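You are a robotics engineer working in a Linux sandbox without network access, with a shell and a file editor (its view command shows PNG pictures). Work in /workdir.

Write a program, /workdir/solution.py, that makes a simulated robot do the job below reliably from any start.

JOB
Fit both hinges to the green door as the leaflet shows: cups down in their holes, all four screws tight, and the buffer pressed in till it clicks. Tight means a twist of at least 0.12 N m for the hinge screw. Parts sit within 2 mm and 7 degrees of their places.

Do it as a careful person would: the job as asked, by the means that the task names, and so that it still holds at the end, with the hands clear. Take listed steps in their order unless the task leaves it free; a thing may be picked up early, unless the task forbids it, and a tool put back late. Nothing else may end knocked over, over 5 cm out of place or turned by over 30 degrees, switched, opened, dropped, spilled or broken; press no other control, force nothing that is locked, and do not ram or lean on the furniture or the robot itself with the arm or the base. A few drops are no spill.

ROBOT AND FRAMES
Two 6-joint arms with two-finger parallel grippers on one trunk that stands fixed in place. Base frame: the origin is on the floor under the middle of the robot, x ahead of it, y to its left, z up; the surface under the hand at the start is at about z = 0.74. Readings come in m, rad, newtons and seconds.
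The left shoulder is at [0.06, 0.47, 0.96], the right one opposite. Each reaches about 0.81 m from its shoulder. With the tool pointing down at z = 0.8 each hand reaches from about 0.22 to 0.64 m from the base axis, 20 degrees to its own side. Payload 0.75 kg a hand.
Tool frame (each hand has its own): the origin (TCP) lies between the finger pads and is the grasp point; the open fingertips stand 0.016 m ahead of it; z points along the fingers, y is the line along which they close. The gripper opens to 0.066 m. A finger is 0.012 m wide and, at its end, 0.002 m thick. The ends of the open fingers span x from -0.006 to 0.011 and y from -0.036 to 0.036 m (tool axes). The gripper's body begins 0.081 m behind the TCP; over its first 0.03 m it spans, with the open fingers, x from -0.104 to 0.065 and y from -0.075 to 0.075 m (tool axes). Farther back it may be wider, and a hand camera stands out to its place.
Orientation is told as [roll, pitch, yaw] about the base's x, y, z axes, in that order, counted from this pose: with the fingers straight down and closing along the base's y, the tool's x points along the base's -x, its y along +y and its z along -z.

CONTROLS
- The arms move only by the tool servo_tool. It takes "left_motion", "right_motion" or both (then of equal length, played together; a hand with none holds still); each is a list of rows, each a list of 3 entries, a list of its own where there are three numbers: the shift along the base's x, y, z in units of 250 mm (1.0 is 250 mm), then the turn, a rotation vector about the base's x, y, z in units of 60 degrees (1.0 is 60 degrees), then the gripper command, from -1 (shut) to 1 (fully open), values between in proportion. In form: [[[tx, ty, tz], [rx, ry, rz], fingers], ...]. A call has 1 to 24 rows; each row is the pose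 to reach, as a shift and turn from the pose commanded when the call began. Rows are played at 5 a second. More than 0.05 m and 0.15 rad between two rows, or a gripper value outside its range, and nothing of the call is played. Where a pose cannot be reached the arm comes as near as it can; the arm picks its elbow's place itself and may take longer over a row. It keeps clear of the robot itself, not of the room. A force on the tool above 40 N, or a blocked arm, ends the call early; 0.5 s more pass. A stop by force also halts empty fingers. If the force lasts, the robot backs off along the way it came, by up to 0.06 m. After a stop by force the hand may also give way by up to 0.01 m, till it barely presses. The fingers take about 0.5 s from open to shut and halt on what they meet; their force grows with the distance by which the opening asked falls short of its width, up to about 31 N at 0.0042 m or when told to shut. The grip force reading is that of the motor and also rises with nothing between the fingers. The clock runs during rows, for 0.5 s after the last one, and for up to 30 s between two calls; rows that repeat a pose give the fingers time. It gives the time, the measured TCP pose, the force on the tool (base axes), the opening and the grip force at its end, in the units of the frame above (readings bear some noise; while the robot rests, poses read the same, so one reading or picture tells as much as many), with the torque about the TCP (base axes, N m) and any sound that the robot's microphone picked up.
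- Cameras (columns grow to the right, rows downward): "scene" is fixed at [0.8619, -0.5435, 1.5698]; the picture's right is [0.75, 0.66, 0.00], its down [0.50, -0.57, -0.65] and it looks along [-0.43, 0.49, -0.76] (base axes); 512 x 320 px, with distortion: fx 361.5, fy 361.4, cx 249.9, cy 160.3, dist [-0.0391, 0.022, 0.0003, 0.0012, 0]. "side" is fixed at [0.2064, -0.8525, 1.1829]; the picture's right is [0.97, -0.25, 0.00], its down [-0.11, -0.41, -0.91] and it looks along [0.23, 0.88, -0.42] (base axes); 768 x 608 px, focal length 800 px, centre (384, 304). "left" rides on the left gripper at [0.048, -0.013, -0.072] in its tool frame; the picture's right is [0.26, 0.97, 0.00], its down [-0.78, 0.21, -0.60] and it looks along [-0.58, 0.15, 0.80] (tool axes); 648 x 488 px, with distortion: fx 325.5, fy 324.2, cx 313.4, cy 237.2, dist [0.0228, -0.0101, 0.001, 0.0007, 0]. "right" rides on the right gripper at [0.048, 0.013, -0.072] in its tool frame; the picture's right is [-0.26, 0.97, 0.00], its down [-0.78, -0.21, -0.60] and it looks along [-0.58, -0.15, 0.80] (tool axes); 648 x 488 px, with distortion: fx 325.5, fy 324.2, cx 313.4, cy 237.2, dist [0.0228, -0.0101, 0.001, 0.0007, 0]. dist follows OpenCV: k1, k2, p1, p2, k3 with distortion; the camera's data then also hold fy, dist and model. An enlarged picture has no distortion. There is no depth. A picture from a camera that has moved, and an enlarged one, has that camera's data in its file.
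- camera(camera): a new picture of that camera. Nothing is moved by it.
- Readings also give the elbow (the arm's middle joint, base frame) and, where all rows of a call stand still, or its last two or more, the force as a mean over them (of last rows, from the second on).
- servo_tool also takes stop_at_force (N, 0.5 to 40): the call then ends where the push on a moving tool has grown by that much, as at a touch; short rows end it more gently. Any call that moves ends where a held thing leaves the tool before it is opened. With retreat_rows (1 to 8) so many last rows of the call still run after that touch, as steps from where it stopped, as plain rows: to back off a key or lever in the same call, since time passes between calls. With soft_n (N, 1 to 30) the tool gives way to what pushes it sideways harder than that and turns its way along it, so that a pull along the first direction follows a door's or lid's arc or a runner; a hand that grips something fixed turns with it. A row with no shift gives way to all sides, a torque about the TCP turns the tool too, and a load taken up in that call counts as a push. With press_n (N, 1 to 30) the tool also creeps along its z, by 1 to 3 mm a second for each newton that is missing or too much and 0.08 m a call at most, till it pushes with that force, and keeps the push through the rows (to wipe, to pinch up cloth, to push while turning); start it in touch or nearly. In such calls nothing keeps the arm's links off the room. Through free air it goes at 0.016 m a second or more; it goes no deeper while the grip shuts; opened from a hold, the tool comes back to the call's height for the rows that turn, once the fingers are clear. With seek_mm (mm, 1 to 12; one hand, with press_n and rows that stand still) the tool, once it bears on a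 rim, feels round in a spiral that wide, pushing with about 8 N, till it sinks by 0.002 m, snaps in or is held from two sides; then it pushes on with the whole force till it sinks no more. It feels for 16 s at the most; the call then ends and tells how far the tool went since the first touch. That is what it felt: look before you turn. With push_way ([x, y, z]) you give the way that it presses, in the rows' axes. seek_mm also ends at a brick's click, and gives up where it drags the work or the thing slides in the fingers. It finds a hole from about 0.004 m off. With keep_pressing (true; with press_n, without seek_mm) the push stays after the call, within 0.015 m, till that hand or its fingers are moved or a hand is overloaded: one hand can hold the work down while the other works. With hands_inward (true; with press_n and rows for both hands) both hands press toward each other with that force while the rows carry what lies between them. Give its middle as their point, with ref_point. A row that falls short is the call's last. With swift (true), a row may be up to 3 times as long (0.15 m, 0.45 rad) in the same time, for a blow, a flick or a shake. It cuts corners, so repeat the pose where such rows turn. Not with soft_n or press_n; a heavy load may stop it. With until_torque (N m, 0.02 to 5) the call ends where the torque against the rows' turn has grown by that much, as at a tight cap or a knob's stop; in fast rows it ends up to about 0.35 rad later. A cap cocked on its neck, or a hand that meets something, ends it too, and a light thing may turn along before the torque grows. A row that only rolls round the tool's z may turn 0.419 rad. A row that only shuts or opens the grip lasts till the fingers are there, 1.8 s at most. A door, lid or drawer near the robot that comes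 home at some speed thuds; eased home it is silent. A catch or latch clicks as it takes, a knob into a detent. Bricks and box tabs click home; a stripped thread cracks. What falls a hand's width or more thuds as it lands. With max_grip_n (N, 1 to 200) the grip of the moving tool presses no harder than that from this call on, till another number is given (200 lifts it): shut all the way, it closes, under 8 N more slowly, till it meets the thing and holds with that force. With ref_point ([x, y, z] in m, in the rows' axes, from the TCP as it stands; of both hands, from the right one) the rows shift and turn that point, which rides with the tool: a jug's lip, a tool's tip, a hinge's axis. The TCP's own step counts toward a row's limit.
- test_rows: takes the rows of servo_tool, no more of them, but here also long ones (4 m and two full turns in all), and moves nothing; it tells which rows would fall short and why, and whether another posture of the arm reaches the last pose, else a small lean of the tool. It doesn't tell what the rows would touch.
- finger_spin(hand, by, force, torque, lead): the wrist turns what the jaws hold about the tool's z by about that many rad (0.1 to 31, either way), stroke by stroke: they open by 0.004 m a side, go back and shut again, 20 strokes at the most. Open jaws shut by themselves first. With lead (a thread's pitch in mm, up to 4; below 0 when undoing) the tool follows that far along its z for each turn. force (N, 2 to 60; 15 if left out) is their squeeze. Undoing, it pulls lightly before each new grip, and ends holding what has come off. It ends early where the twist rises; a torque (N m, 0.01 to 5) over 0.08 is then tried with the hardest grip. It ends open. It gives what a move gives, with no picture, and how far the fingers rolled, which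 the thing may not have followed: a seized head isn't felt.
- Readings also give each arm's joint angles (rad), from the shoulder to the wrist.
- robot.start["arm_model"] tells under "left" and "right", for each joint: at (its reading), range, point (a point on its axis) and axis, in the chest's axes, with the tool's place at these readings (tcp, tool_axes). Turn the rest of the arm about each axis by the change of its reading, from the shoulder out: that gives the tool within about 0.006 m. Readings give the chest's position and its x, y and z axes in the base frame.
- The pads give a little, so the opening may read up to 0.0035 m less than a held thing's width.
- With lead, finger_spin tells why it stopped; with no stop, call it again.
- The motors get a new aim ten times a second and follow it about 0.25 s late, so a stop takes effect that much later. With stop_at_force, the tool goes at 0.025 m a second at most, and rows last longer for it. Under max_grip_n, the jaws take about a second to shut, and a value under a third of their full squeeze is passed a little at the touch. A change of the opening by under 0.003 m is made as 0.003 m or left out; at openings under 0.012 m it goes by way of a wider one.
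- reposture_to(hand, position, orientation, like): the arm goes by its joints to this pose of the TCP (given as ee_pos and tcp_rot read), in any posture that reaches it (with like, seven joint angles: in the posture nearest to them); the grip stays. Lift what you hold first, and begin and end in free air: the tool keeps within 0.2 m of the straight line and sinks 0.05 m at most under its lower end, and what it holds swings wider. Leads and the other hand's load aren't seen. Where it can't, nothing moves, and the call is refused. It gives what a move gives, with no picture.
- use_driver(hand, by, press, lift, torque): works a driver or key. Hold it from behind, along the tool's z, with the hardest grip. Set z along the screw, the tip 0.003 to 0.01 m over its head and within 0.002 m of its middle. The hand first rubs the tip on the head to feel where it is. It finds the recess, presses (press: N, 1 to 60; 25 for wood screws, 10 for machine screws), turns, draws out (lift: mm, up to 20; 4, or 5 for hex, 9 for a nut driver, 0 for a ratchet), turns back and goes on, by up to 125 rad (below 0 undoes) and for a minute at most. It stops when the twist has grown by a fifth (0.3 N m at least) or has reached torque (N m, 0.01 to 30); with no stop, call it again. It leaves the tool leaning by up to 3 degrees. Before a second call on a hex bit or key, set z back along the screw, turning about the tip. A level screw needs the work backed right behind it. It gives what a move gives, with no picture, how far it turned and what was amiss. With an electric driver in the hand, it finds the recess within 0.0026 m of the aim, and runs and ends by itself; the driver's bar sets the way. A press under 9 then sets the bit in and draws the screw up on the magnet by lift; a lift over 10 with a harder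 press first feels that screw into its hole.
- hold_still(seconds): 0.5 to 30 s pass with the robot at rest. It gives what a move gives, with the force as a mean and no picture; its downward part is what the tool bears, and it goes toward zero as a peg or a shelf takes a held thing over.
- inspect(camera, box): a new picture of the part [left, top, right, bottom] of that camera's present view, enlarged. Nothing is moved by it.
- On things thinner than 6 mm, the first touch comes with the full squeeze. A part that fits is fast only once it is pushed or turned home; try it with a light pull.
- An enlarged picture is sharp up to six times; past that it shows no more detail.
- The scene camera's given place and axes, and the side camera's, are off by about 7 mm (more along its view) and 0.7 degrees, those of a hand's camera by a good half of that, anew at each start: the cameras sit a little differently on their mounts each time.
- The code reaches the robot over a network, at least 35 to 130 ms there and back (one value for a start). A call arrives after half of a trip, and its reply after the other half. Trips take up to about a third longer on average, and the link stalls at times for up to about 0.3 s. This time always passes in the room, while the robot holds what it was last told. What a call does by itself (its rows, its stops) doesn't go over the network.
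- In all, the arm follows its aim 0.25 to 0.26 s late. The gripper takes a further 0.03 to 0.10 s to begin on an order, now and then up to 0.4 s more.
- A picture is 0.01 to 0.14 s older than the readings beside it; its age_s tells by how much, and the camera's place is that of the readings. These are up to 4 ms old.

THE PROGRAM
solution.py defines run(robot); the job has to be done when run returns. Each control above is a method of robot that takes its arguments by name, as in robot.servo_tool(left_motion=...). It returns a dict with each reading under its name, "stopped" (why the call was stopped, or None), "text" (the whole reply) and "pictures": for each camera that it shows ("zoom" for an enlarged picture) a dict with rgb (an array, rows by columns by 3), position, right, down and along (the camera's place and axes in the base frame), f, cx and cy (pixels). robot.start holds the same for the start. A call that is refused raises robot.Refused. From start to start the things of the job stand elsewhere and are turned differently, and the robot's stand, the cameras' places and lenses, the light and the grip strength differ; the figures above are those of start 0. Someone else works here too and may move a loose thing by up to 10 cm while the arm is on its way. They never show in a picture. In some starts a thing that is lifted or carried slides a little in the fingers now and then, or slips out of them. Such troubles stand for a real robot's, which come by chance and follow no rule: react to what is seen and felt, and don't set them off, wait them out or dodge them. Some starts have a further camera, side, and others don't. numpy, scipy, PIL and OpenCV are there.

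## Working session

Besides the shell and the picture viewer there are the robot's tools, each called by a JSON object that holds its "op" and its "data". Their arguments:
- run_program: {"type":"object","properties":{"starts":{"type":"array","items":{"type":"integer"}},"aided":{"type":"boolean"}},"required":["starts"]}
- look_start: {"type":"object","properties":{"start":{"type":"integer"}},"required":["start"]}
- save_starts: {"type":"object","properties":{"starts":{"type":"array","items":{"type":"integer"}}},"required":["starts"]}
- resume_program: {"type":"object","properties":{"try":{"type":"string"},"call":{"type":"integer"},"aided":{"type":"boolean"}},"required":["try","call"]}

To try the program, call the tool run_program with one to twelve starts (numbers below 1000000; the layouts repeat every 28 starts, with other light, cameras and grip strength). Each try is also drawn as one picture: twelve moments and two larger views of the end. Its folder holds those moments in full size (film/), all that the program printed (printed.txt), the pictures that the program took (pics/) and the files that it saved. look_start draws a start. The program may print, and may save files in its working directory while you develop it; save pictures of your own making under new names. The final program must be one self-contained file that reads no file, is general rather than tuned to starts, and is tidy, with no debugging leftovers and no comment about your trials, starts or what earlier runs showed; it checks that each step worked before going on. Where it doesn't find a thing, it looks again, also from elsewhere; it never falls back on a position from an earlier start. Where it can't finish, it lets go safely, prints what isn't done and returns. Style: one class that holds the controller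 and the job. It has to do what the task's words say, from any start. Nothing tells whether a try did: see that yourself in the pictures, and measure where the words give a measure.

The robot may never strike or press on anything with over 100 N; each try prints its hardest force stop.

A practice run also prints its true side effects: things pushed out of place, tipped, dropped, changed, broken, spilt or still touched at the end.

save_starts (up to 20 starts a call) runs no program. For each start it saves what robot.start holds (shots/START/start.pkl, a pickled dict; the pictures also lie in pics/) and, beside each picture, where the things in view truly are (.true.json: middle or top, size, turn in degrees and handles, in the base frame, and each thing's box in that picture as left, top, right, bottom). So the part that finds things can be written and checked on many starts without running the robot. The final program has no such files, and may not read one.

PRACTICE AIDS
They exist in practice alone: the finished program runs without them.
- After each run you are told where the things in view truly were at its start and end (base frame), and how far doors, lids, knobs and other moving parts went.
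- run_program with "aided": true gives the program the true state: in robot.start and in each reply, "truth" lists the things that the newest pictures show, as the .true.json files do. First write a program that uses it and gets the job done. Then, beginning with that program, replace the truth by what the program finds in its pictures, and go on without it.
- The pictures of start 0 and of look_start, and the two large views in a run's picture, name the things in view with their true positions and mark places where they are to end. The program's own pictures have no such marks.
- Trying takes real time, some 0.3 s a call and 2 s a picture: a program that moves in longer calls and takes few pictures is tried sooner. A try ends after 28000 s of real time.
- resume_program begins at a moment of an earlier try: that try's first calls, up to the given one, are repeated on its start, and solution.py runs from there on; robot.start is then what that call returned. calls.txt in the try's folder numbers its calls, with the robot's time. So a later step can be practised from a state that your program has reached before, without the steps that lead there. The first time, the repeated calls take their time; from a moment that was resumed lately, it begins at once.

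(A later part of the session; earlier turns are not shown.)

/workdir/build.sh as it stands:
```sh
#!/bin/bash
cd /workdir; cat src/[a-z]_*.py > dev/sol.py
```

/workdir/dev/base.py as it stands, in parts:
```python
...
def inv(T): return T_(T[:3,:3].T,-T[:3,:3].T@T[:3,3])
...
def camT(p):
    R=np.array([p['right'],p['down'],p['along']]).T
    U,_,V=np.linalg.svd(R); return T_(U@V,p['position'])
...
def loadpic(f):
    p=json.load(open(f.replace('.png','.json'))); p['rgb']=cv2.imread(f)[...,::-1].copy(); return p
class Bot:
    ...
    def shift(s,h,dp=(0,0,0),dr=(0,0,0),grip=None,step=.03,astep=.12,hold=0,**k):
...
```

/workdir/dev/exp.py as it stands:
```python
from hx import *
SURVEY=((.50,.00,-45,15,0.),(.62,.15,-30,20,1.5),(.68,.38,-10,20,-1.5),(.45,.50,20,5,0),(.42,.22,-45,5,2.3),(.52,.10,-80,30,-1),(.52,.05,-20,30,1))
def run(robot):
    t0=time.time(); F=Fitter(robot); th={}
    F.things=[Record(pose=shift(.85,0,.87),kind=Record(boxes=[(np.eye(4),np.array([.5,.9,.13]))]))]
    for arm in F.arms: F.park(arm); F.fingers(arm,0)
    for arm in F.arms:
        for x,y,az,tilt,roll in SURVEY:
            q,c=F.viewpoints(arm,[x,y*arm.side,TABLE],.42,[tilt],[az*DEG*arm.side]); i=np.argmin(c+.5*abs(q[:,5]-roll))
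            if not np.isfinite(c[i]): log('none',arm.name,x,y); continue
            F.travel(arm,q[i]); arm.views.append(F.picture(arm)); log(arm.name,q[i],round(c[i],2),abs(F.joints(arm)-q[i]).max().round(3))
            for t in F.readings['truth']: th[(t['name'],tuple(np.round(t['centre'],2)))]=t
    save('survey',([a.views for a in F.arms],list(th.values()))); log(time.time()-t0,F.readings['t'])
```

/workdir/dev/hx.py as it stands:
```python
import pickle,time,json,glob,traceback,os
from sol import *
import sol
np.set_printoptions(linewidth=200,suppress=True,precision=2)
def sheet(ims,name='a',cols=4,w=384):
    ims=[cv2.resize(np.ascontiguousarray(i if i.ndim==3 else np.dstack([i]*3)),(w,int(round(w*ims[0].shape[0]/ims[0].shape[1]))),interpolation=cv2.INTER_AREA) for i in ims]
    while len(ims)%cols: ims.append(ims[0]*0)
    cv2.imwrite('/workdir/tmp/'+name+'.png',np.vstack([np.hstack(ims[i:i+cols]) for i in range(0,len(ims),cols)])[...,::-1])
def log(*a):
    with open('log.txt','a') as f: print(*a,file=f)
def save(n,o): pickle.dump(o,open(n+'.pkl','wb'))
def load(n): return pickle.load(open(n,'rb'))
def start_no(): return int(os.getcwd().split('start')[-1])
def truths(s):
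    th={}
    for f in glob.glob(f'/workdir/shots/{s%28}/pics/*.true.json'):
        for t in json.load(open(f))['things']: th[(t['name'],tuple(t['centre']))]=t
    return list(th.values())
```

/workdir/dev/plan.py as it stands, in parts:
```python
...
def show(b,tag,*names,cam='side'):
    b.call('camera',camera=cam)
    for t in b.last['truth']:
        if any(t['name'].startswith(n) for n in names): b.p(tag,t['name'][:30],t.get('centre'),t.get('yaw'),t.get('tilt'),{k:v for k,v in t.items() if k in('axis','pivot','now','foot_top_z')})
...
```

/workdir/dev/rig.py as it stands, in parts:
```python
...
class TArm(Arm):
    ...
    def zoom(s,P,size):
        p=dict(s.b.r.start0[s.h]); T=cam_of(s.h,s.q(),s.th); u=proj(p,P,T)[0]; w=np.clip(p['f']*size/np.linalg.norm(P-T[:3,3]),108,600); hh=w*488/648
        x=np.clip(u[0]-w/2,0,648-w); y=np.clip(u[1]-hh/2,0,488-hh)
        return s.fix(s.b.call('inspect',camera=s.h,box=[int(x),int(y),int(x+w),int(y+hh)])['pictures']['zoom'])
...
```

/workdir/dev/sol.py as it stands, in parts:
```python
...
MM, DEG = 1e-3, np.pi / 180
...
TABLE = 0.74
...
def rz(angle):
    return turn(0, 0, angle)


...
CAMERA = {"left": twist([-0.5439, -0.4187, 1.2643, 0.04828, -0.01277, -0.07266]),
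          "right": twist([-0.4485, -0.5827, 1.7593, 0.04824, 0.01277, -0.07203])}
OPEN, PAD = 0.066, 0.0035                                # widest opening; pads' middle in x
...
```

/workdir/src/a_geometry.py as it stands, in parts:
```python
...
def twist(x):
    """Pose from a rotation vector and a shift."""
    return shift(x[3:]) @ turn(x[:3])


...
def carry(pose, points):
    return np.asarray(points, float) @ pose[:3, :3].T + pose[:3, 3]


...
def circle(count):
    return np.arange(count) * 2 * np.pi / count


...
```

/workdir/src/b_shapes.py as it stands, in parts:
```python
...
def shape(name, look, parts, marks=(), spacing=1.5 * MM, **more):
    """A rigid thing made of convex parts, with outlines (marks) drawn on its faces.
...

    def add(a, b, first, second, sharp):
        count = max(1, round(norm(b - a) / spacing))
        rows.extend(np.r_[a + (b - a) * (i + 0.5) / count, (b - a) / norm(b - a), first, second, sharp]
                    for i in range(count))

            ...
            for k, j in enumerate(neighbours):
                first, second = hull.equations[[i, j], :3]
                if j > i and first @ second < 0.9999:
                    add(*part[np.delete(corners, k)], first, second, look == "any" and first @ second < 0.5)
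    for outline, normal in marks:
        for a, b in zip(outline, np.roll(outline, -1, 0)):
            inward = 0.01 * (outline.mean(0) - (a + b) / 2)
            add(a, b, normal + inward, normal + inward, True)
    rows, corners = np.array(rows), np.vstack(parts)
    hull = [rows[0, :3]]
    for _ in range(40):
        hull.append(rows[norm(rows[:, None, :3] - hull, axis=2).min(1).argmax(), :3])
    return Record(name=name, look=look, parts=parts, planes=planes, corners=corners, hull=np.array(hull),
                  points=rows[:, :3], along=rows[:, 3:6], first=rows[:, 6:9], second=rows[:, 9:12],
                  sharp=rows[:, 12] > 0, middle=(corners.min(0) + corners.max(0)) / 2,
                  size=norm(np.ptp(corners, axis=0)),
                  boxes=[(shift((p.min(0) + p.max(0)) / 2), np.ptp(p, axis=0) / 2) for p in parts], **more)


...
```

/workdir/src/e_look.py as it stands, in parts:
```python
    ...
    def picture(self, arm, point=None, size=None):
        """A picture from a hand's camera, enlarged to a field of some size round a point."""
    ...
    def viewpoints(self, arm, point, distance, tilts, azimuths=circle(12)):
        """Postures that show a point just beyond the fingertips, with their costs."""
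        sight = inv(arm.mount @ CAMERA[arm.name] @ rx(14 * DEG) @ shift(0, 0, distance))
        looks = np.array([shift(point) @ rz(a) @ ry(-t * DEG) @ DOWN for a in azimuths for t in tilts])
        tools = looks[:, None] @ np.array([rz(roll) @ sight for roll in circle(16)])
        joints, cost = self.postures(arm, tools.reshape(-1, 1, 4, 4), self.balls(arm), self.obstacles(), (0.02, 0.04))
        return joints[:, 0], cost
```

View /workdir/tmp/a.png

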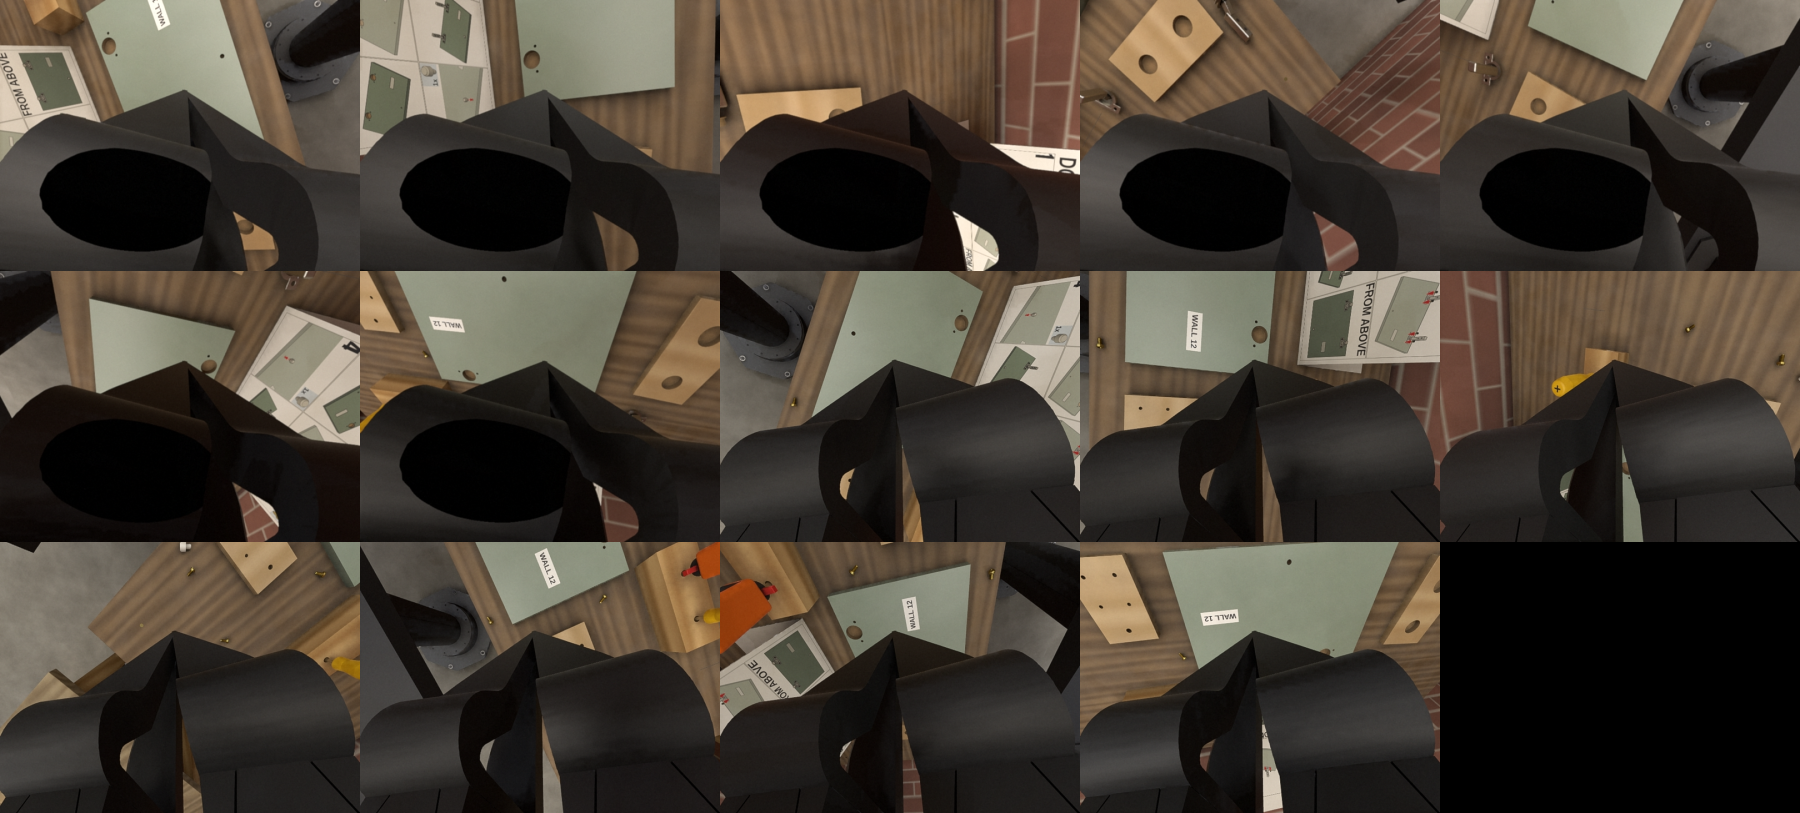

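```bash
cd /workdir
sed -i 's/rx(14 \* DEG)/rx(5 * DEG)/; s/Postures that show a point just beyond the fingertips/Postures that show a point between the open fingertips/' src/e_look.py; ./build.sh; sed -i 's/; F.fingers(arm,0)//; s/; log(arm.name,q\[i\].*$//' dev/exp.py; rm -r runs/032*/survey.pkl; df -h /workdir | tail -1
```

```text
/dev/vda        252G  2.1G   80G   3% /
```

{"op": "run_program", "data": {"starts": [113,116,118,120,129,137], "aided": true}}

```text
start 113: the program ran to its end; ended at 81 s after 30 calls; force stops 0; side effects: none; picture: runs/033_start113/film.png
truly, at the start (base frame, m): concealed hinge middle [0.563, 0.311, 0.783], turned 157.0 degrees; concealed hinge middle [0.339, 0.119, 0.772], turned 163.0 degrees; hinge screw middle [0.417, -0.512, 0.744], turned 36.0 degrees; hinge screw middle [0.303, -0.323, 0.744], turned 103.0 degrees; hinge screw middle [0.607, -0.325, 0.744], turned 101.0 degrees; hinge screw middle [0.299, -0.231, 0.744], turned 104.0 degrees; door buffer middle [0.277, -0.397, 0.748], turned -145.0 degrees; wall unit door middle [0.455, -0.1, 0.749], turned -90.0 degrees; screw block middle [0.395, -0.4, 0.749], turned -90.0 degrees; electric cross screwdriver middle [0.609, -0.416, 0.899], turned -105.0 degrees; way bar (green end pushed in: it drives in; red: o middle [0.605, -0.415, 0.848], slid to 0.005 (shut -0.005, open 0.005); cross screwdriver middle [0.589, -0.497, 0.841], turned -105.0 degrees; hinge block middle [0.465, 0.21, 0.749], turned -90.0 degrees; electric cross screwdriver shaft middle [0.61, -0.416, 0.795], turned to -0.0 degrees (shut 0.0, open 360.0); tool block middle [0.599, -0.457, 0.775], turned -105.0 degrees
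truly, at the end (base frame, m): concealed hinge middle [0.563, 0.311, 0.783], turned 157.0 degrees; concealed hinge middle [0.339, 0.119, 0.772], turned 163.0 degrees; hinge screw middle [0.417, -0.512, 0.744], turned 36.0 degrees; hinge screw middle [0.303, -0.323, 0.744], turned 103.0 degrees; hinge screw middle [0.607, -0.325, 0.744], turned 101.0 degrees; hinge screw middle [0.299, -0.231, 0.744], turned 104.0 degrees; door buffer middle [0.277, -0.397, 0.748], turned -145.0 degrees; electric cross screwdriver middle [0.609, -0.416, 0.899], turned -105.0 degrees; way bar (green end pushed in: it drives in; red: o middle [0.605, -0.415, 0.848], slid to 0.005 (shut -0.005, open 0.005); screw block middle [0.395, -0.4, 0.749], turned -90.0 degrees; wall unit door middle [0.455, -0.1, 0.749], turned -90.0 degrees; cross screwdriver middle [0.589, -0.497, 0.841], turned -105.0 degrees; electric cross screwdriver shaft middle [0.61, -0.416, 0.795], turned to -0.0 degrees (shut 0.0, open 360.0); tool block middle [0.599, -0.457, 0.775], turned -105.0 degrees
truly, parts that move: way bar (green end pushed in: it drives in; red: o slides from -5 (shut) to 5 (open) mm: 5 at the start, 5 to 5 on the way, 5 at the end; electric cross screwdriver shaft turns from 0 (shut) to 360 (open) degrees: -0 at the start, -0 to -0 on the way, -0 at the end

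start 116: the program ran to its end; ended at 76 s after 28 calls; force stops 0; side effects: none; picture: runs/033_start116/film.png
truly, at the start (base frame, m): concealed hinge middle [0.515, 0.451, 0.783], turned -171.0 degrees; concealed hinge middle [0.767, 0.273, 0.783], turned 64.0 degrees; hinge screw middle [0.576, -0.331, 0.744], turned 92.0 degrees; hinge screw middle [0.345, -0.121, 0.744], turned 128.0 degrees; hinge screw middle [0.404, -0.451, 0.744], turned -171.0 degrees; hinge screw middle [0.359, -0.063, 0.744], turned 97.0 degrees; door buffer middle [0.448, -0.362, 0.748], turned -37.0 degrees; screw block middle [0.445, -0.3, 0.749], turned -90.0 degrees; cross screwdriver middle [0.659, -0.391, 0.841], turned -115.0 degrees; electric cross screwdriver middle [0.693, -0.315, 0.899], turned -115.0 degrees; way bar (green end pushed in: it drives in; red: o middle [0.689, -0.313, 0.848], slid to 0.005 (shut -0.005, open 0.005); tool block middle [0.676, -0.354, 0.775], turned -115.0 degrees; electric cross screwdriver shaft middle [0.694, -0.315, 0.795], turned to -0.0 degrees (shut 0.0, open 360.0); wall unit door middle [0.505, 0.0, 0.749], turned -90.0 degrees
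truly, at the end (base frame, m): concealed hinge middle [0.515, 0.451, 0.783], turned -171.0 degrees; concealed hinge middle [0.767, 0.273, 0.783], turned 64.0 degrees; hinge screw middle [0.576, -0.331, 0.744], turned 92.0 degrees; hinge screw middle [0.345, -0.121, 0.744], turned 128.0 degrees; hinge screw middle [0.404, -0.451, 0.744], turned -171.0 degrees; hinge screw middle [0.359, -0.063, 0.744], turned 97.0 degrees; door buffer middle [0.448, -0.362, 0.748], turned -37.0 degrees; screw block middle [0.445, -0.3, 0.749], turned -90.0 degrees; electric cross screwdriver middle [0.693, -0.315, 0.899], turned -115.0 degrees; cross screwdriver middle [0.659, -0.391, 0.841], turned -115.0 degrees; way bar (green end pushed in: it drives in; red: o middle [0.689, -0.313, 0.848], slid to 0.005 (shut -0.005, open 0.005); electric cross screwdriver shaft middle [0.694, -0.315, 0.795], turned to -0.0 degrees (shut 0.0, open 360.0); wall unit door middle [0.505, 0.0, 0.749], turned -90.0 degrees; tool block middle [0.676, -0.354, 0.775], turned -115.0 degrees; hinge block middle [0.515, 0.31, 0.749], turned -90.0 degrees
truly, parts that move: way bar (green end pushed in: it drives in; red: o slides from -5 (shut) to 5 (open) mm: 5 at the start, 5 to 5 on the way, 5 at the end; electric cross screwdriver shaft turns from 0 (shut) to 360 (open) degrees: -0 at the start, -0 to -0 on the way, -0 at the end

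start 118: the program ran to its end; ended at 79 s after 28 calls; force stops 0; side effects: none; picture: runs/033_start118/film.png
truly, at the start (base frame, m): concealed hinge middle [0.468, 0.26, 0.786], turned -94.0 degrees; concealed hinge middle [0.624, 0.382, 0.763], turned -35.0 degrees; hinge screw middle [0.337, -0.116, 0.744], turned -61.0 degrees; hinge screw middle [0.346, -0.353, 0.744], turned 119.0 degrees; hinge screw middle [0.666, -0.303, 0.744], turned -62.0 degrees; hinge screw middle [0.414, -0.284, 0.744], turned -88.0 degrees; door buffer middle [0.34, -0.427, 0.748], turned -60.0 degrees; electric cross screwdriver middle [0.571, -0.39, 0.899], turned -82.0 degrees; way bar (green end pushed in: it drives in; red: o middle [0.566, -0.39, 0.848], slid to 0.005 (shut -0.005, open 0.005); cross screwdriver middle [0.583, -0.473, 0.841], turned -82.0 degrees; electric cross screwdriver shaft middle [0.572, -0.39, 0.795], turned to -0.0 degrees (shut 0.0, open 360.0); screw block middle [0.445, -0.35, 0.749], turned -90.0 degrees; wall unit door middle [0.505, -0.05, 0.749], turned -90.0 degrees; tool block middle [0.578, -0.432, 0.775], turned -82.0 degrees; hinge block middle [0.591, 0.248, 0.749], turned -86.0 degrees
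truly, at the end (base frame, m): concealed hinge middle [0.468, 0.26, 0.786], turned -94.0 degrees; concealed hinge middle [0.624, 0.382, 0.763], turned -35.0 degrees; hinge screw middle [0.337, -0.116, 0.744], turned -61.0 degrees; hinge screw middle [0.346, -0.353, 0.744], turned 119.0 degrees; hinge screw middle [0.666, -0.303, 0.744], turned -62.0 degrees; hinge screw middle [0.414, -0.284, 0.744], turned -88.0 degrees; door buffer middle [0.34, -0.427, 0.748], turned -60.0 degrees; electric cross screwdriver middle [0.571, -0.39, 0.899], turned -82.0 degrees; way bar (green end pushed in: it drives in; red: o middle [0.566, -0.39, 0.848], slid to 0.005 (shut -0.005, open 0.005); screw block middle [0.445, -0.35, 0.749], turned -90.0 degrees; electric cross screwdriver shaft middle [0.572, -0.39, 0.795], turned to -0.0 degrees (shut 0.0, open 360.0); cross screwdriver middle [0.583, -0.473, 0.841], turned -82.0 degrees; wall unit door middle [0.505, -0.05, 0.749], turned -90.0 degrees; tool block middle [0.578, -0.432, 0.775], turned -82.0 degrees
truly, parts that move: way bar (green end pushed in: it drives in; red: o slides from -5 (shut) to 5 (open) mm: 5 at the start, 5 to 5 on the way, 5 at the end; electric cross screwdriver shaft turns from 0 (shut) to 360 (open) degrees: -0 at the start, -0 to -0 on the way, -0 at the end

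start 120: the program ran to its end; ended at 79 s after 28 calls; force stops 0; side effects: none; picture: runs/033_start120/film.png
truly, at the start (base frame, m): concealed hinge middle [0.474, 0.225, 0.783], turned 53.0 degrees; concealed hinge middle [0.647, 0.386, 0.783], turned -152.0 degrees; hinge screw middle [0.448, -0.109, 0.744], turned -135.0 degrees; hinge screw middle [0.494, -0.429, 0.744], turned -166.0 degrees; hinge screw middle [0.425, -0.009, 0.744], turned -173.0 degrees; hinge screw middle [0.581, -0.467, 0.744], turned -34.0 degrees; door buffer middle [0.633, -0.388, 0.748], turned 48.0 degrees; hinge block middle [0.615, 0.26, 0.749], turned -90.0 degrees; wall unit door middle [0.605, -0.05, 0.749], turned -90.0 degrees
truly, at the end (base frame, m): concealed hinge middle [0.474, 0.225, 0.783], turned 53.0 degrees; concealed hinge middle [0.647, 0.386, 0.783], turned -152.0 degrees; hinge screw middle [0.448, -0.109, 0.744], turned -135.0 degrees; hinge screw middle [0.494, -0.429, 0.744], turned -166.0 degrees; hinge screw middle [0.425, -0.009, 0.744], turned -173.0 degrees; hinge screw middle [0.581, -0.467, 0.744], turned -34.0 degrees; door buffer middle [0.633, -0.388, 0.748], turned 48.0 degrees; screw block middle [0.545, -0.35, 0.749], turned -90.0 degrees; electric cross screwdriver middle [0.774, -0.353, 0.899], turned -106.0 degrees; wall unit door middle [0.605, -0.05, 0.749], turned -90.0 degrees; way bar (green end pushed in: it drives in; red: o middle [0.77, -0.351, 0.848], slid to 0.005 (shut -0.005, open 0.005); cross screwdriver middle [0.752, -0.434, 0.841], turned -106.0 degrees
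truly, parts that move: way bar (green end pushed in: it drives in; red: o slides from -5 (shut) to 5 (open) mm: 5 at the start, 5 to 5 on the way, 5 at the end; electric cross screwdriver shaft turns from 0 (shut) to 360 (open) degrees: -0 at the start, -0 to -0 on the way, -0 at the end

start 129: the program ran to its end; ended at 80 s after 29 calls; force stops 0; side effects: none; picture: runs/033_start129/film.png
truly, at the start (base frame, m): concealed hinge middle [0.656, 0.429, 0.783], turned -154.0 degrees; concealed hinge middle [0.675, 0.249, 0.762], turned -160.0 degrees; hinge screw middle [0.337, -0.243, 0.744], turned -153.0 degrees; hinge screw middle [0.47, -0.327, 0.744], turned -88.0 degrees; hinge screw middle [0.342, -0.051, 0.744], turned 88.0 degrees; hinge screw middle [0.402, -0.339, 0.744], turned 179.0 degrees; door buffer middle [0.335, -0.126, 0.748], turned -18.0 degrees; electric cross screwdriver middle [0.596, -0.243, 0.899], turned -54.0 degrees; screw block middle [0.445, -0.25, 0.749], turned -90.0 degrees; way bar (green end pushed in: it drives in; red: o middle [0.592, -0.246, 0.848], slid to 0.005 (shut -0.005, open 0.005); electric cross screwdriver shaft middle [0.596, -0.243, 0.795], turned to -0.0 degrees (shut 0.0, open 360.0); wall unit door middle [0.505, 0.05, 0.749], turned -90.0 degrees; cross screwdriver middle [0.646, -0.31, 0.841], turned -54.0 degrees; tool block middle [0.621, -0.277, 0.775], turned -54.0 degrees
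truly, at the end (base frame, m): concealed hinge middle [0.656, 0.429, 0.783], turned -154.0 degrees; concealed hinge middle [0.675, 0.249, 0.762], turned -160.0 degrees; hinge screw middle [0.337, -0.243, 0.744], turned -153.0 degrees; hinge screw middle [0.47, -0.327, 0.744], turned -88.0 degrees; hinge screw middle [0.342, -0.051, 0.744], turned 88.0 degrees; hinge screw middle [0.402, -0.339, 0.744], turned 179.0 degrees; door buffer middle [0.335, -0.126, 0.748], turned -18.0 degrees; electric cross screwdriver middle [0.596, -0.243, 0.899], turned -54.0 degrees; way bar (green end pushed in: it drives in; red: o middle [0.592, -0.246, 0.848], slid to 0.005 (shut -0.005, open 0.005); screw block middle [0.445, -0.25, 0.749], turned -90.0 degrees; cross screwdriver middle [0.646, -0.31, 0.841], turned -54.0 degrees; electric cross screwdriver shaft middle [0.596, -0.243, 0.795], turned to -0.0 degrees (shut 0.0, open 360.0); tool block middle [0.621, -0.277, 0.775], turned -54.0 degrees; hinge block middle [0.515, 0.36, 0.749], turned -90.0 degrees; wall unit door middle [0.505, 0.05, 0.749], turned -90.0 degrees
truly, parts that move: way bar (green end pushed in: it drives in; red: o slides from -5 (shut) to 5 (open) mm: 5 at the start, 5 to 5 on the way, 5 at the end; electric cross screwdriver shaft turns from 0 (shut) to 360 (open) degrees: -0 at the start, -0 to -0 on the way, -0 at the end

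start 137: the program ran to its end; ended at 79 s after 29 calls; force stops 0; side effects: none; picture: runs/033_start137/film.png
truly, at the start (base frame, m): concealed hinge middle [0.627, 0.333, 0.783], turned 21.0 degrees; concealed hinge middle [0.697, 0.192, 0.783], turned 60.0 degrees; hinge screw middle [0.601, -0.469, 0.744], turned 30.0 degrees; hinge screw middle [0.643, -0.358, 0.744], turned -99.0 degrees; hinge screw middle [0.542, -0.542, 0.744], turned 143.0 degrees; hinge screw middle [0.586, -0.418, 0.744], turned -118.0 degrees; door buffer middle [0.399, -0.331, 0.748], turned -159.0 degrees; screw block middle [0.495, -0.4, 0.749], turned -90.0 degrees; electric cross screwdriver middle [0.76, -0.362, 0.899], turned -100.0 degrees; cross screwdriver middle [0.746, -0.445, 0.841], turned -100.0 degrees; way bar (green end pushed in: it drives in; red: o middle [0.755, -0.362, 0.848], slid to 0.005 (shut -0.005, open 0.005); electric cross screwdriver shaft middle [0.76, -0.363, 0.795], turned to -0.0 degrees (shut 0.0, open 360.0); wall unit door middle [0.555, -0.1, 0.749], turned -90.0 degrees; tool block middle [0.753, -0.405, 0.775], turned -100.0 degrees
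truly, at the end (base frame, m): concealed hinge middle [0.627, 0.333, 0.783], turned 21.0 degrees; concealed hinge middle [0.697, 0.192, 0.783], turned 60.0 degrees; hinge screw middle [0.601, -0.469, 0.744], turned 30.0 degrees; hinge screw middle [0.643, -0.358, 0.744], turned -99.0 degrees; hinge screw middle [0.542, -0.542, 0.744], turned 143.0 degrees; hinge screw middle [0.586, -0.418, 0.744], turned -118.0 degrees; door buffer middle [0.399, -0.331, 0.748], turned -159.0 degrees; screw block middle [0.495, -0.4, 0.749], turned -90.0 degrees; wall unit door middle [0.555, -0.1, 0.749], turned -90.0 degrees; electric cross screwdriver middle [0.76, -0.362, 0.899], turned -100.0 degrees; way bar (green end pushed in: it drives in; red: o middle [0.755, -0.362, 0.848], slid to 0.005 (shut -0.005, open 0.005); cross screwdriver middle [0.746, -0.445, 0.841], turned -100.0 degrees
truly, parts that move: way bar (green end pushed in: it drives in; red: o slides from -5 (shut) to 5 (open) mm: 5 at the start, 5 to 5 on the way, 5 at the end; electric cross screwdriver shaft turns from 0 (shut) to 360 (open) degrees: -0 at the start, -0 to -0 on the way, -0 at the end
```

```bash
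cd /workdir; cat runs/033*/log.txt; cd dev; python3 -c "
from hx import *
V,th=load('../runs/033_start113/survey.pkl'); W,th=load('../runs/033_start129/survey.pkl'); sheet([p.rgb for v in V for p in v]+[W[0][2].rgb],'a',5,360)"
```

```text
none left 0.52 0.1
none left 0.52 0.05
none right 0.52 0.1
none right 0.52 0.05
49.71698474884033 81.0
none left 0.52 0.1
none left 0.52 0.05
none right 0.52 0.1
none right 0.52 0.05
45.00433874130249 76.3
none left 0.52 0.1
none left 0.52 0.05
none right 0.52 0.1
none right 0.52 0.05
48.27395749092102 78.5
none left 0.52 0.1
none left 0.52 0.05
none right 0.52 0.1
none right 0.52 0.05
47.09977602958679 78.8
none left 0.52 0.1
none left 0.52 0.05
none right 0.52 0.1
none right 0.52 0.05
48.6942195892334 80.1
none left 0.52 0.1
none left 0.52 0.05
none right 0.52 0.1
none right 0.52 0.05
49.036481618881226 79.3
```

View /workdir/tmp/a.png

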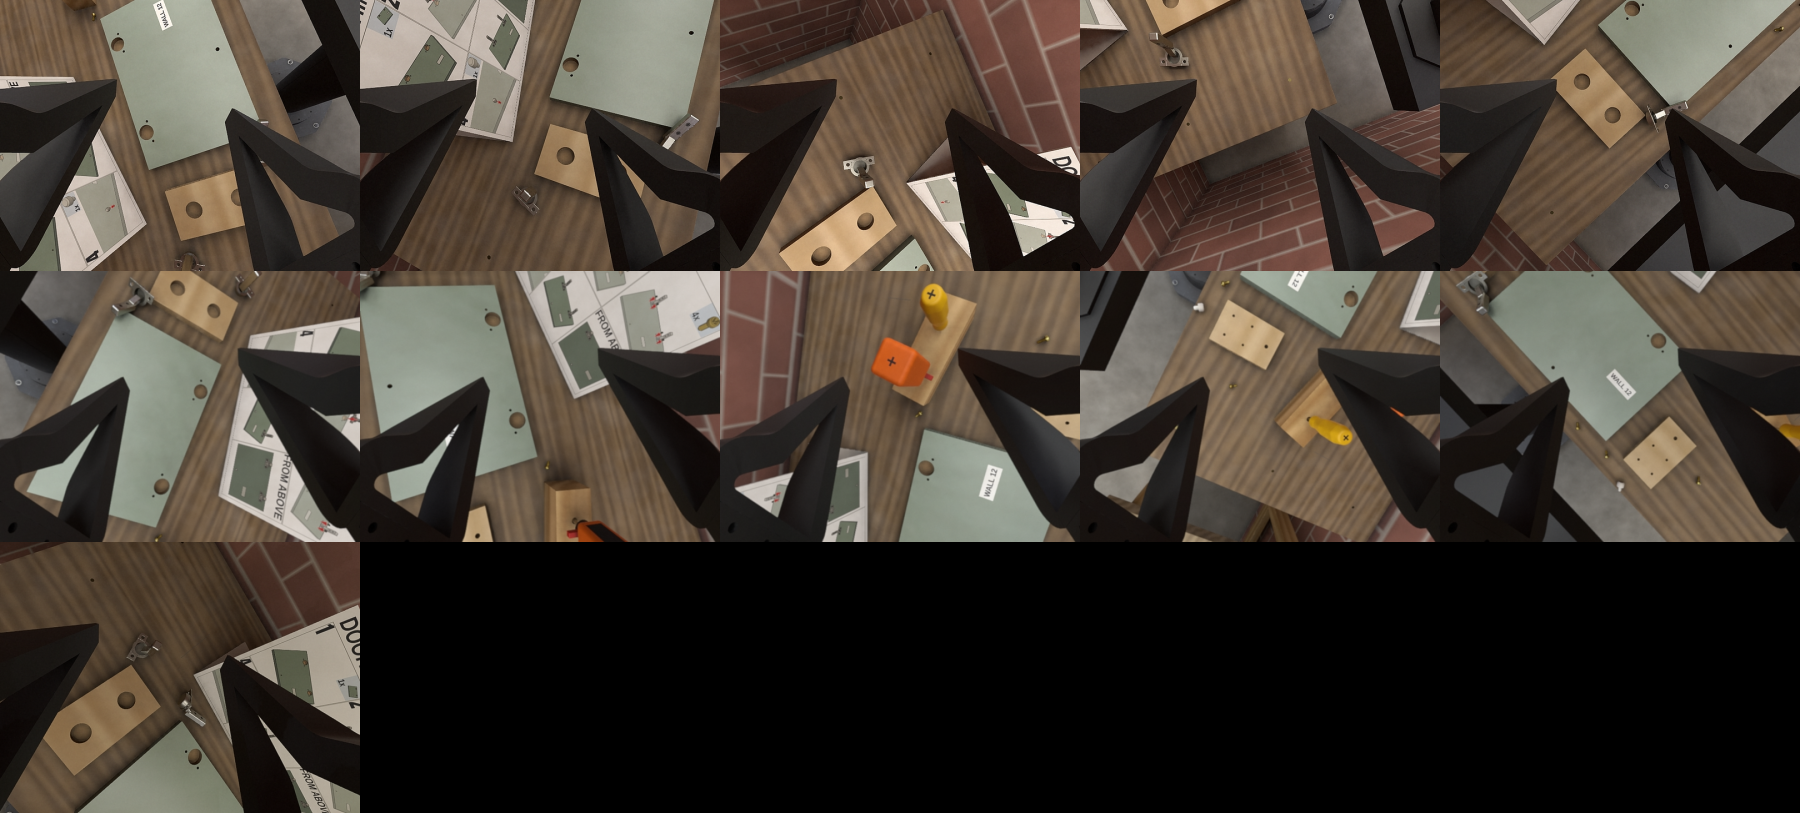

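```bash
cd /workdir/src; python3 - <<'E'
s=open('b_shapes.py').read()
a=s.index("    def add(a, b, first"); b=s.index("    rows, corners = np.array(rows)")
s=s[:a]+'''    def add(a, b, first, second, outward, sharp):
        count = max(1, round(norm(b - a) / spacing))
        along = (b - a) / norm(b - a)
        outward = outward - along * (outward @ along)
        rows.extend(np.r_[a + (b - a) * (i + 0.5) / count, along, first, second, outward / norm(outward), sharp]
                    for i in range(count))

    for part in parts:
        hull = ConvexHull(part)
        planes.append(np.unique(hull.equations.round(6), axis=0))
        for i, (corners, neighbours) in enumerate(zip(hull.simplices, hull.neighbors)):
            for k, j in enumerate(neighbours):
                first, second = hull.equations[[i, j], :3]
                a, b = part[np.delete(corners, k)]
                if j > i and first @ second < 0.9999:
                    add(a, b, first, second, a - part.mean(0), look != "brass" and first @ second < 0.5)
    for outline, normal in marks:
        for a, b in zip(outline, np.roll(outline, -1, 0)):
            add(a, b, normal, normal, outline.mean(0) - a, True)
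'''+s[b:]
s=s.replace("sharp=rows[:, 12] > 0,","outward=rows[:, 12:15], sharp=rows[:, 15] > 0,\n                 ")
open('b_shapes.py','w').write(s)
E
cat > c_vision.py <<'E'
# ------------------------------------------------------------------------------------ vision

def project(picture, points):
    local = carry(inv(picture.pose), points)
    return local[..., :2] / np.maximum(local[..., 2:], 1e-3) * picture.f + picture.centre


def sight_lines(picture, pixels):
    flat = (np.asarray(pixels, float) - picture.centre) / picture.f
    return np.concatenate([flat, np.ones_like(flat[..., :1])], -1) @ picture.pose[:3, :3].T


def on_level(picture, pixels, level):
    lines, eye = sight_lines(picture, pixels), picture.pose[:3, 3]
    return eye + lines * (level - eye[2]) / np.minimum(lines[..., 2:], -1e-3)


def scale(picture, point):
    """Pixels per metre at a point."""
    return picture.f / max(carry(inv(picture.pose), point)[2], 0.02)


def sample(image, pixels, nearest_pixel=False):
    pixels = np.clip(pixels, -9, 9999).astype(np.float32)
    flat = pixels.reshape(len(pixels), -1, 2)
    values = cv2.remap(image, flat[..., 0], flat[..., 1], cv2.INTER_NEAREST if nearest_pixel else cv2.INTER_LINEAR)
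    return values.reshape(pixels.shape[:-1] + image.shape[2:])


def hidden(points, eye, solids):
    """Which points lie behind or within one of the convex solids, given by their planes."""
    result = np.zeros(len(points), bool)
    for planes in solids:
        height, rate = points @ planes[:, :3].T + planes[:, 3], (eye - points) @ planes[:, :3].T
        cross = -height / np.where(abs(rate) < 1e-12, 1e-12, rate)
        result |= np.where(rate < 0, cross, 0).max(1) < np.where(rate >= 0, cross, 1).min(1)
    return result


def cached(function):
    """Work a picture's derived image out once."""
    def wrapper(picture, *arguments):
        key = (function.__name__, *arguments)
        if key not in picture.cache:
            picture.cache[key] = function(picture, *arguments)
        return picture.cache[key]
    return wrapper


@cached
def unhindered(picture):
    """Mask of the pixels that the fingers do not cover."""
    rows, columns = picture.rgb.shape[:2]
    grid = np.dstack(np.meshgrid(np.arange(2, columns, 4), np.arange(2, rows, 4)))
    eye = picture.pose[:3, 3]
    finger = MM * np.array([[x, y, z] for xs, ys, z in FINGER for x in xs for y in ys])
    solids = [ConvexHull(carry(picture.tool, (finger + [0, picture.opening / 2, 0]) * [1, s, 1])).equations
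              for s in (1, -1)]
    covered = hidden(eye + 0.3 * sight_lines(picture, grid).reshape(-1, 3), eye, solids)
    return cv2.resize((~covered).reshape(grid.shape[:2]).astype(np.float32), (columns, rows))


@cached
def tones(picture):
    """Green over red, green over blue and brightness, as logarithms."""
    r, g, b = np.moveaxis(np.log(cv2.GaussianBlur(picture.rgb.astype(np.float32), (0, 0), 1.0) + 12), 2, 0)
    return np.dstack([g - r, g - b, (r + g + b) / 3])


@cached
def slopes(picture, look):
    """Gradients of the channels in which a thing of this look stands out."""
    mix = {"any": [[0, 0, 1], [2.2, 0, 0], [0, 1.5, 0]], "green": [[2, 0, 0.6]], "brass": [[0, 0.8, 0]],
           "white": [[0, -1, 0.8]], "tan": [[0, 0, 1]]}[look]
    channels = np.dstack([tones(picture) @ np.float32(row) for row in mix])
    return [cv2.Sobel(channels, -1, *order).reshape(channels.shape) / 8 for order in ((1, 0), (0, 1))]


def contrast(look, dx, dy, nx, ny):
    """Strength of an edge with outward normal nx, ny; a thing is brighter than its surroundings in its look."""
    across, along = dx * nx + dy * ny, dy * nx - dx * ny
    strength = np.sqrt(np.maximum((across ** 2 - 3 * along ** 2).sum(-1), 0))
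    return strength if look == "any" else strength * (across[..., 0] < 0)


def edges(picture, kind, pose, others=()):
    """Indices, pixels and outward normals of the edge points that the picture should show."""
    eye = picture.pose[:3, 3]
    toward = carry(inv(pose), eye) - kind.points
    first, second = (toward * kind.first).sum(1) > 0, (toward * kind.second).sum(1) > 0
    index = np.flatnonzero((first != second) | (first & kind.sharp))
    lifted = carry(pose, kind.points[index] + 0.25 * MM * (kind.first[index] + kind.second[index]))
    solids = [planes @ inv(at) for other, at in [(kind, pose), *others] for planes in other.planes]
    index = index[~hidden(lifted, eye, solids)]
    pixels, along, out = (project(picture, carry(pose, kind.points[index] + 0.1 * MM * way))
                          for way in (0, kind.along[index], kind.outward[index]))
    normals = (along - pixels)[:, ::-1] * [1, -1]
    length = norm(normals, axis=1)
    normals *= (np.sign((normals * (out - pixels)).sum(1)) / (length + 1e-12))[:, None]
    keep = length > 0.03 * MM * scale(picture, carry(pose, kind.middle))
    return index[keep], pixels[keep], normals[keep]


def track(picture, kind, pose, doubt, windows=(3, 2, 1, 0.6), about=None, others=()):
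    """Pull a pose onto the picture's edges, which are sought within ever narrower windows (mm).

    doubt holds the prior spread of turn and shift in the frame about.  Returns the pose, the
    share of edge points that fit, their number and the information matrix of the fit.
    """
    about = shift(carry(pose, kind.middle)) if about is None else about
    inner, x, prior = inv(about) @ pose, np.zeros(6), np.diag(np.asarray(doubt, float) ** -2)
    dots = scale(picture, carry(pose, kind.middle))
    for window in windows:
        index, pixels, normals = edges(picture, kind, about @ twist(x) @ inner, others)
        if len(index) < 12 or sample(unhindered(picture), pixels).sum() < 12:
            return Record(pose=pose, score=0, count=0, information=0 * prior)
        shown = sample(unhindered(picture), pixels) > 0.99
        reach = max(window * MM * dots, 2)
        steps = np.arange(-np.ceil(reach) - 1, np.ceil(reach) + 2)
        probes = pixels[:, None] + steps[:, None] * normals[:, None]
        strength = contrast(kind.look, *(sample(d, probes) for d in slopes(picture, kind.look)),
                            normals[:, :1, None], normals[:, 1:, None])
        middle = strength[:, 1:-1]
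        peaks = ((middle >= strength[:, :-2]) & (middle > strength[:, 2:]) & (middle > 0.016)
                 & (sample(unhindered(picture), probes[:, 1:-1]) > 0.99))
        merit = peaks * middle ** 0.5 * np.exp(-0.7 * (steps[1:-1] / reach) ** 2)
        found = np.flatnonzero(shown & peaks.any(1))
        best = merit[found].argmax(1)
        a, b, c = (strength[found, best + k] for k in range(3))
        targets = pixels[found] + normals[found] * (steps[best + 1] + 0.5 * (a - c) / (a - 2 * b + c))[:, None]

        def misses(x):
            points = carry(about @ twist(x) @ inner, kind.points[index[found]])
            return ((project(picture, points) - targets) * normals[found]).sum(1)

        for tightness in (0.8, 0.5, 0.35):
            miss = misses(x)
            jac = np.array([(misses(x + 1e-6 * d) - miss) / 1e-6 for d in np.eye(6)]).T
            weights = (1 + (miss / (reach * tightness)) ** 2) ** -2 / (2.0 + (0.7 * MM * dots) ** 2)
            information = jac.T @ (jac * weights[:, None])
            x = x - np.linalg.solve(information + prior, jac.T @ (weights * miss) + prior @ x)
    count = (abs(misses(x)) < max(0.3 * MM * dots, 0.9)).sum()
    return Record(pose=about @ twist(x) @ inner, score=count / max(shown.sum(), 1), count=count, information=information)


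def sweep(picture, kind, poses, reach, keep=4):
    """Slide each pose on its level to where its edges fit best, and return the best few."""
    dots = scale(picture, carry(poses[0], kind.middle))
    factor = min(1, 130 / kind.size / dots, 1 / (0.3 * MM * dots))
    small = Record(rgb=cv2.resize(picture.rgb, None, fx=factor, fy=factor, interpolation=cv2.INTER_AREA),
                   f=picture.f * factor, centre=(picture.centre + 0.5) * factor - 0.5, pose=picture.pose, cache={})
    rows, columns = small.rgb.shape[:2]
    shown, pad, maps = cv2.resize(unhindered(picture), (columns, rows)) > 0.99, int(reach * dots * factor) + 1, []
    for angle in circle(16):
        edge = contrast(kind.look, *slopes(small, kind.look), np.cos(angle), np.sin(angle)) * shown
        edge = cv2.dilate(np.minimum(edge / 0.06, 1).astype(np.float32), np.ones((2, 2)))
        maps.append(np.pad(edge - 0.7 * cv2.blur(edge, (15, 15)), pad))
    results = []
    for pose in poses:
        _, pixels, normals = edges(small, kind, pose)
        votes = np.zeros((2 * pad + 1, 2 * pad + 1), np.float32)
        for i in np.linspace(0, len(pixels) - 1, min(150, len(pixels))).astype(int):
            x, y = np.round(pixels[i]).astype(int)
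            if 0 <= x < columns and 0 <= y < rows:
                angle = round(np.arctan2(normals[i, 1], normals[i, 0]) * 8 / np.pi) % 16
                votes += maps[angle][y:y + 2 * pad + 1, x:x + 2 * pad + 1]
        _, best, _, at = cv2.minMaxLoc(votes)
        middle = carry(pose, kind.middle)
        moved = on_level(small, project(small, middle) + at - pad, middle[2])
        results.append((best / min(150, len(pixels) + 1), shift(moved - middle) @ pose))
    return [pose for _, pose in sorted(results, key=lambda result: -result[0])[:keep]]


CELL, CORNER = 0.005, np.array([0.15, -0.85])
PLAN = CORNER + CELL * np.dstack(np.meshgrid(np.arange(190), np.arange(340), indexing="ij"))


def stamp(pictures, look, inside, outside, level, headings):
    """Pose of a large thing on a level whose inside points have its colour and outside points not."""
    layers = {}
    for height in set(np.round(np.r_[inside[:, 2], outside[:, 2]], 2)):
        pixels = [project(p, np.dstack([PLAN, np.full(PLAN.shape[:2], level + height)])) for p in pictures]
        seen = [sample(unhindered(p), at) for p, at in zip(pictures, pixels)]
        votes = sum(s * (2 * sample(coloured(p, look), at) - 1) for p, at, s in zip(pictures, pixels, seen))
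        layers[height] = np.pad(votes / (sum(seen) + 0.3), 60)
    best, (rows, columns) = (-np.inf, None), PLAN.shape[:2]
    for angle in headings:
        total = np.zeros((rows, columns), np.float32)
        for points, weight in ((inside, 0.6 / len(inside)), (outside, -0.4 / len(outside))):
            for x, y, z in carry(rz(angle), points):
                i, j = round(x / CELL) + 60, round(y / CELL) + 60
                total += weight * layers[np.round(z, 2)][i:i + rows, j:j + columns]
        _, score, _, (j, i) = cv2.minMaxLoc(cv2.blur(total, (2, 2)))
        if score > best[0]:
            best = score, shift(PLAN[i, j] - CELL / 2, level) @ rz(angle)
    return best


def face(low, high, step, slope=0.0):
    """Points on a rectangle between two corners (x, y, z), rising with x, and points just round it."""
    def grid(margin):
        xs, ys = (np.linspace(a - margin, b + margin, int((b - a) / step) + 2) for a, b in zip(low[:2], high[:2]))
        return np.array([[x, y, low[2] + slope * (x - low[0])] for x in xs for y in ys]).reshape(len(xs), -1, 3)
    rim = grid(0.012)
    return grid(-0.006).reshape(-1, 3), np.vstack([rim[0], rim[-1], rim[:, 0], rim[:, -1]])


E
cat > c_vision2.py <<'E'
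FINGER = (((-2.5, 10), (-0.7, 3), 17), ((-22, 24), (-0.7, 25), -35), ((-27, 29), (0, 30), -62))


@cached
def coloured(picture, look):
    """Mask of the pixels with a thing's colour, judged against the table's."""
    a, b, v = np.moveaxis(tones(picture) - picture.tint, 2, 0)
    return {"green": (a > 0.2) & (v > -0.3)}[look].astype(np.float32)


E
cd ..; ./build.sh; cd dev; cat > t2.py <<'E'
from hx import *
V,th=load('../runs/033_start113/survey.pkl'); P=pickle.load(open('../runs/031_start9/P.pkl','rb'))
def ov(p):
    m=unhindered(p); im=p.rgb.copy(); im[cv2.Canny((m>.5).astype('u1')*255,50,100)>0]=(255,0,0); return im
ims=[ov(V[0][0]),ov(V[1][1])]
import base
for f,h,w in [(sorted(glob.glob('../runs/032_start108/pics/*zoom.png'))[k],h,0) for k,h in((1,'left'),(8,'right'))]+[(sorted(glob.glob('../runs/030_start9/pics/*zoom.png'))[0],'right',.0417),(sorted(glob.glob('../runs/027_start9/pics/*zoom.png'))[2],'right',.0094)]:
    d=base.loadpic(f); T=base.camT(d); ims.append(ov(Record(rgb=d['rgb'],f=d['f'],centre=np.array([d['cx'],d['cy']]),pose=T,tool=T@inv(CAMERA[h]),opening=w,cache={})))
sheet(ims,'a',3,500)
for r in sorted(glob.glob('../runs/033*')):
    V,th=load(r+'/survey.pkl')
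    for v in V:
        o=[]
        for p in v:
            G=np.stack(np.meshgrid(np.linspace(.4,.7,30),np.linspace(-.55,.55,100),[TABLE]),-1).reshape(-1,3); G=G[abs(G[:,1])>.3]; u=project(p,G); ok=sample(unhindered(p),u)>.99
            o.append(np.median(sample(tones(p),u)[ok],0) if ok.sum()>50 else np.zeros(3))
        print(r[-3:],np.array(o).T.round(2).tolist().__repr__()[:0],*np.array(o).T)
E
python3 t2.py
```

```text
113  [-0.21 -0.2  -0.21 -0.2  -0.21] [0.24 0.23 0.23 0.23 0.24] [4.49 4.39 4.62 4.66 4.46]
113  [-0.18 -0.18 -0.18 -0.16 -0.15] [0.21 0.22 0.23 0.21 0.21] [4.54 4.54 4.64 4.7  4.57]
116  [-0.2  -0.2  -0.2  -0.2  -0.21] [0.26 0.26 0.25 0.25 0.27] [4.56 4.43 4.49 4.61 4.62]
116  [-0.2  -0.19 -0.19 -0.19 -0.18] [0.27 0.25 0.25 0.25 0.26] [4.56 4.62 4.66 4.75 4.71]
118  [-0.2  -0.2  -0.2  -0.2  -0.21] [0.25 0.25 0.24 0.25 0.25] [4.38 4.3  4.47 4.66 4.52]
118  [-0.22 -0.23 -0.24 -0.22 -0.21] [0.25 0.28 0.32 0.28 0.28] [4.56 4.61 4.71 4.79 4.89]
120  [-0.11 -0.12 -0.12 -0.12 -0.11] [0.2  0.2  0.18 0.18 0.16] [4.77 4.57 4.67 4.79 4.59]
120  [-0.14 -0.14 -0.14 -0.13 -0.13] [0.23 0.2  0.2  0.2  0.19] [4.65 4.72 4.74 4.74 4.82]
129  [-0.22 -0.2  -0.2  -0.2  -0.21] [0.34 0.3  0.28 0.27 0.31] [4.62 4.27 4.3  4.55 4.45]
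129  [-0.19 -0.18 -0.18 -0.18 -0.17] [0.28 0.24 0.24 0.25 0.24] [4.56 4.62 4.62 4.67 4.59]
137  [-0.18 -0.19 -0.19 -0.19 -0.2 ] [0.23 0.24 0.24 0.24 0.25] [4.59 4.49 4.51 4.68 4.59]
137  [-0.17 -0.17 -0.17 -0.17 -0.17] [0.24 0.24 0.24 0.25 0.25] [4.44 4.52 4.54 4.66 4.57]
```

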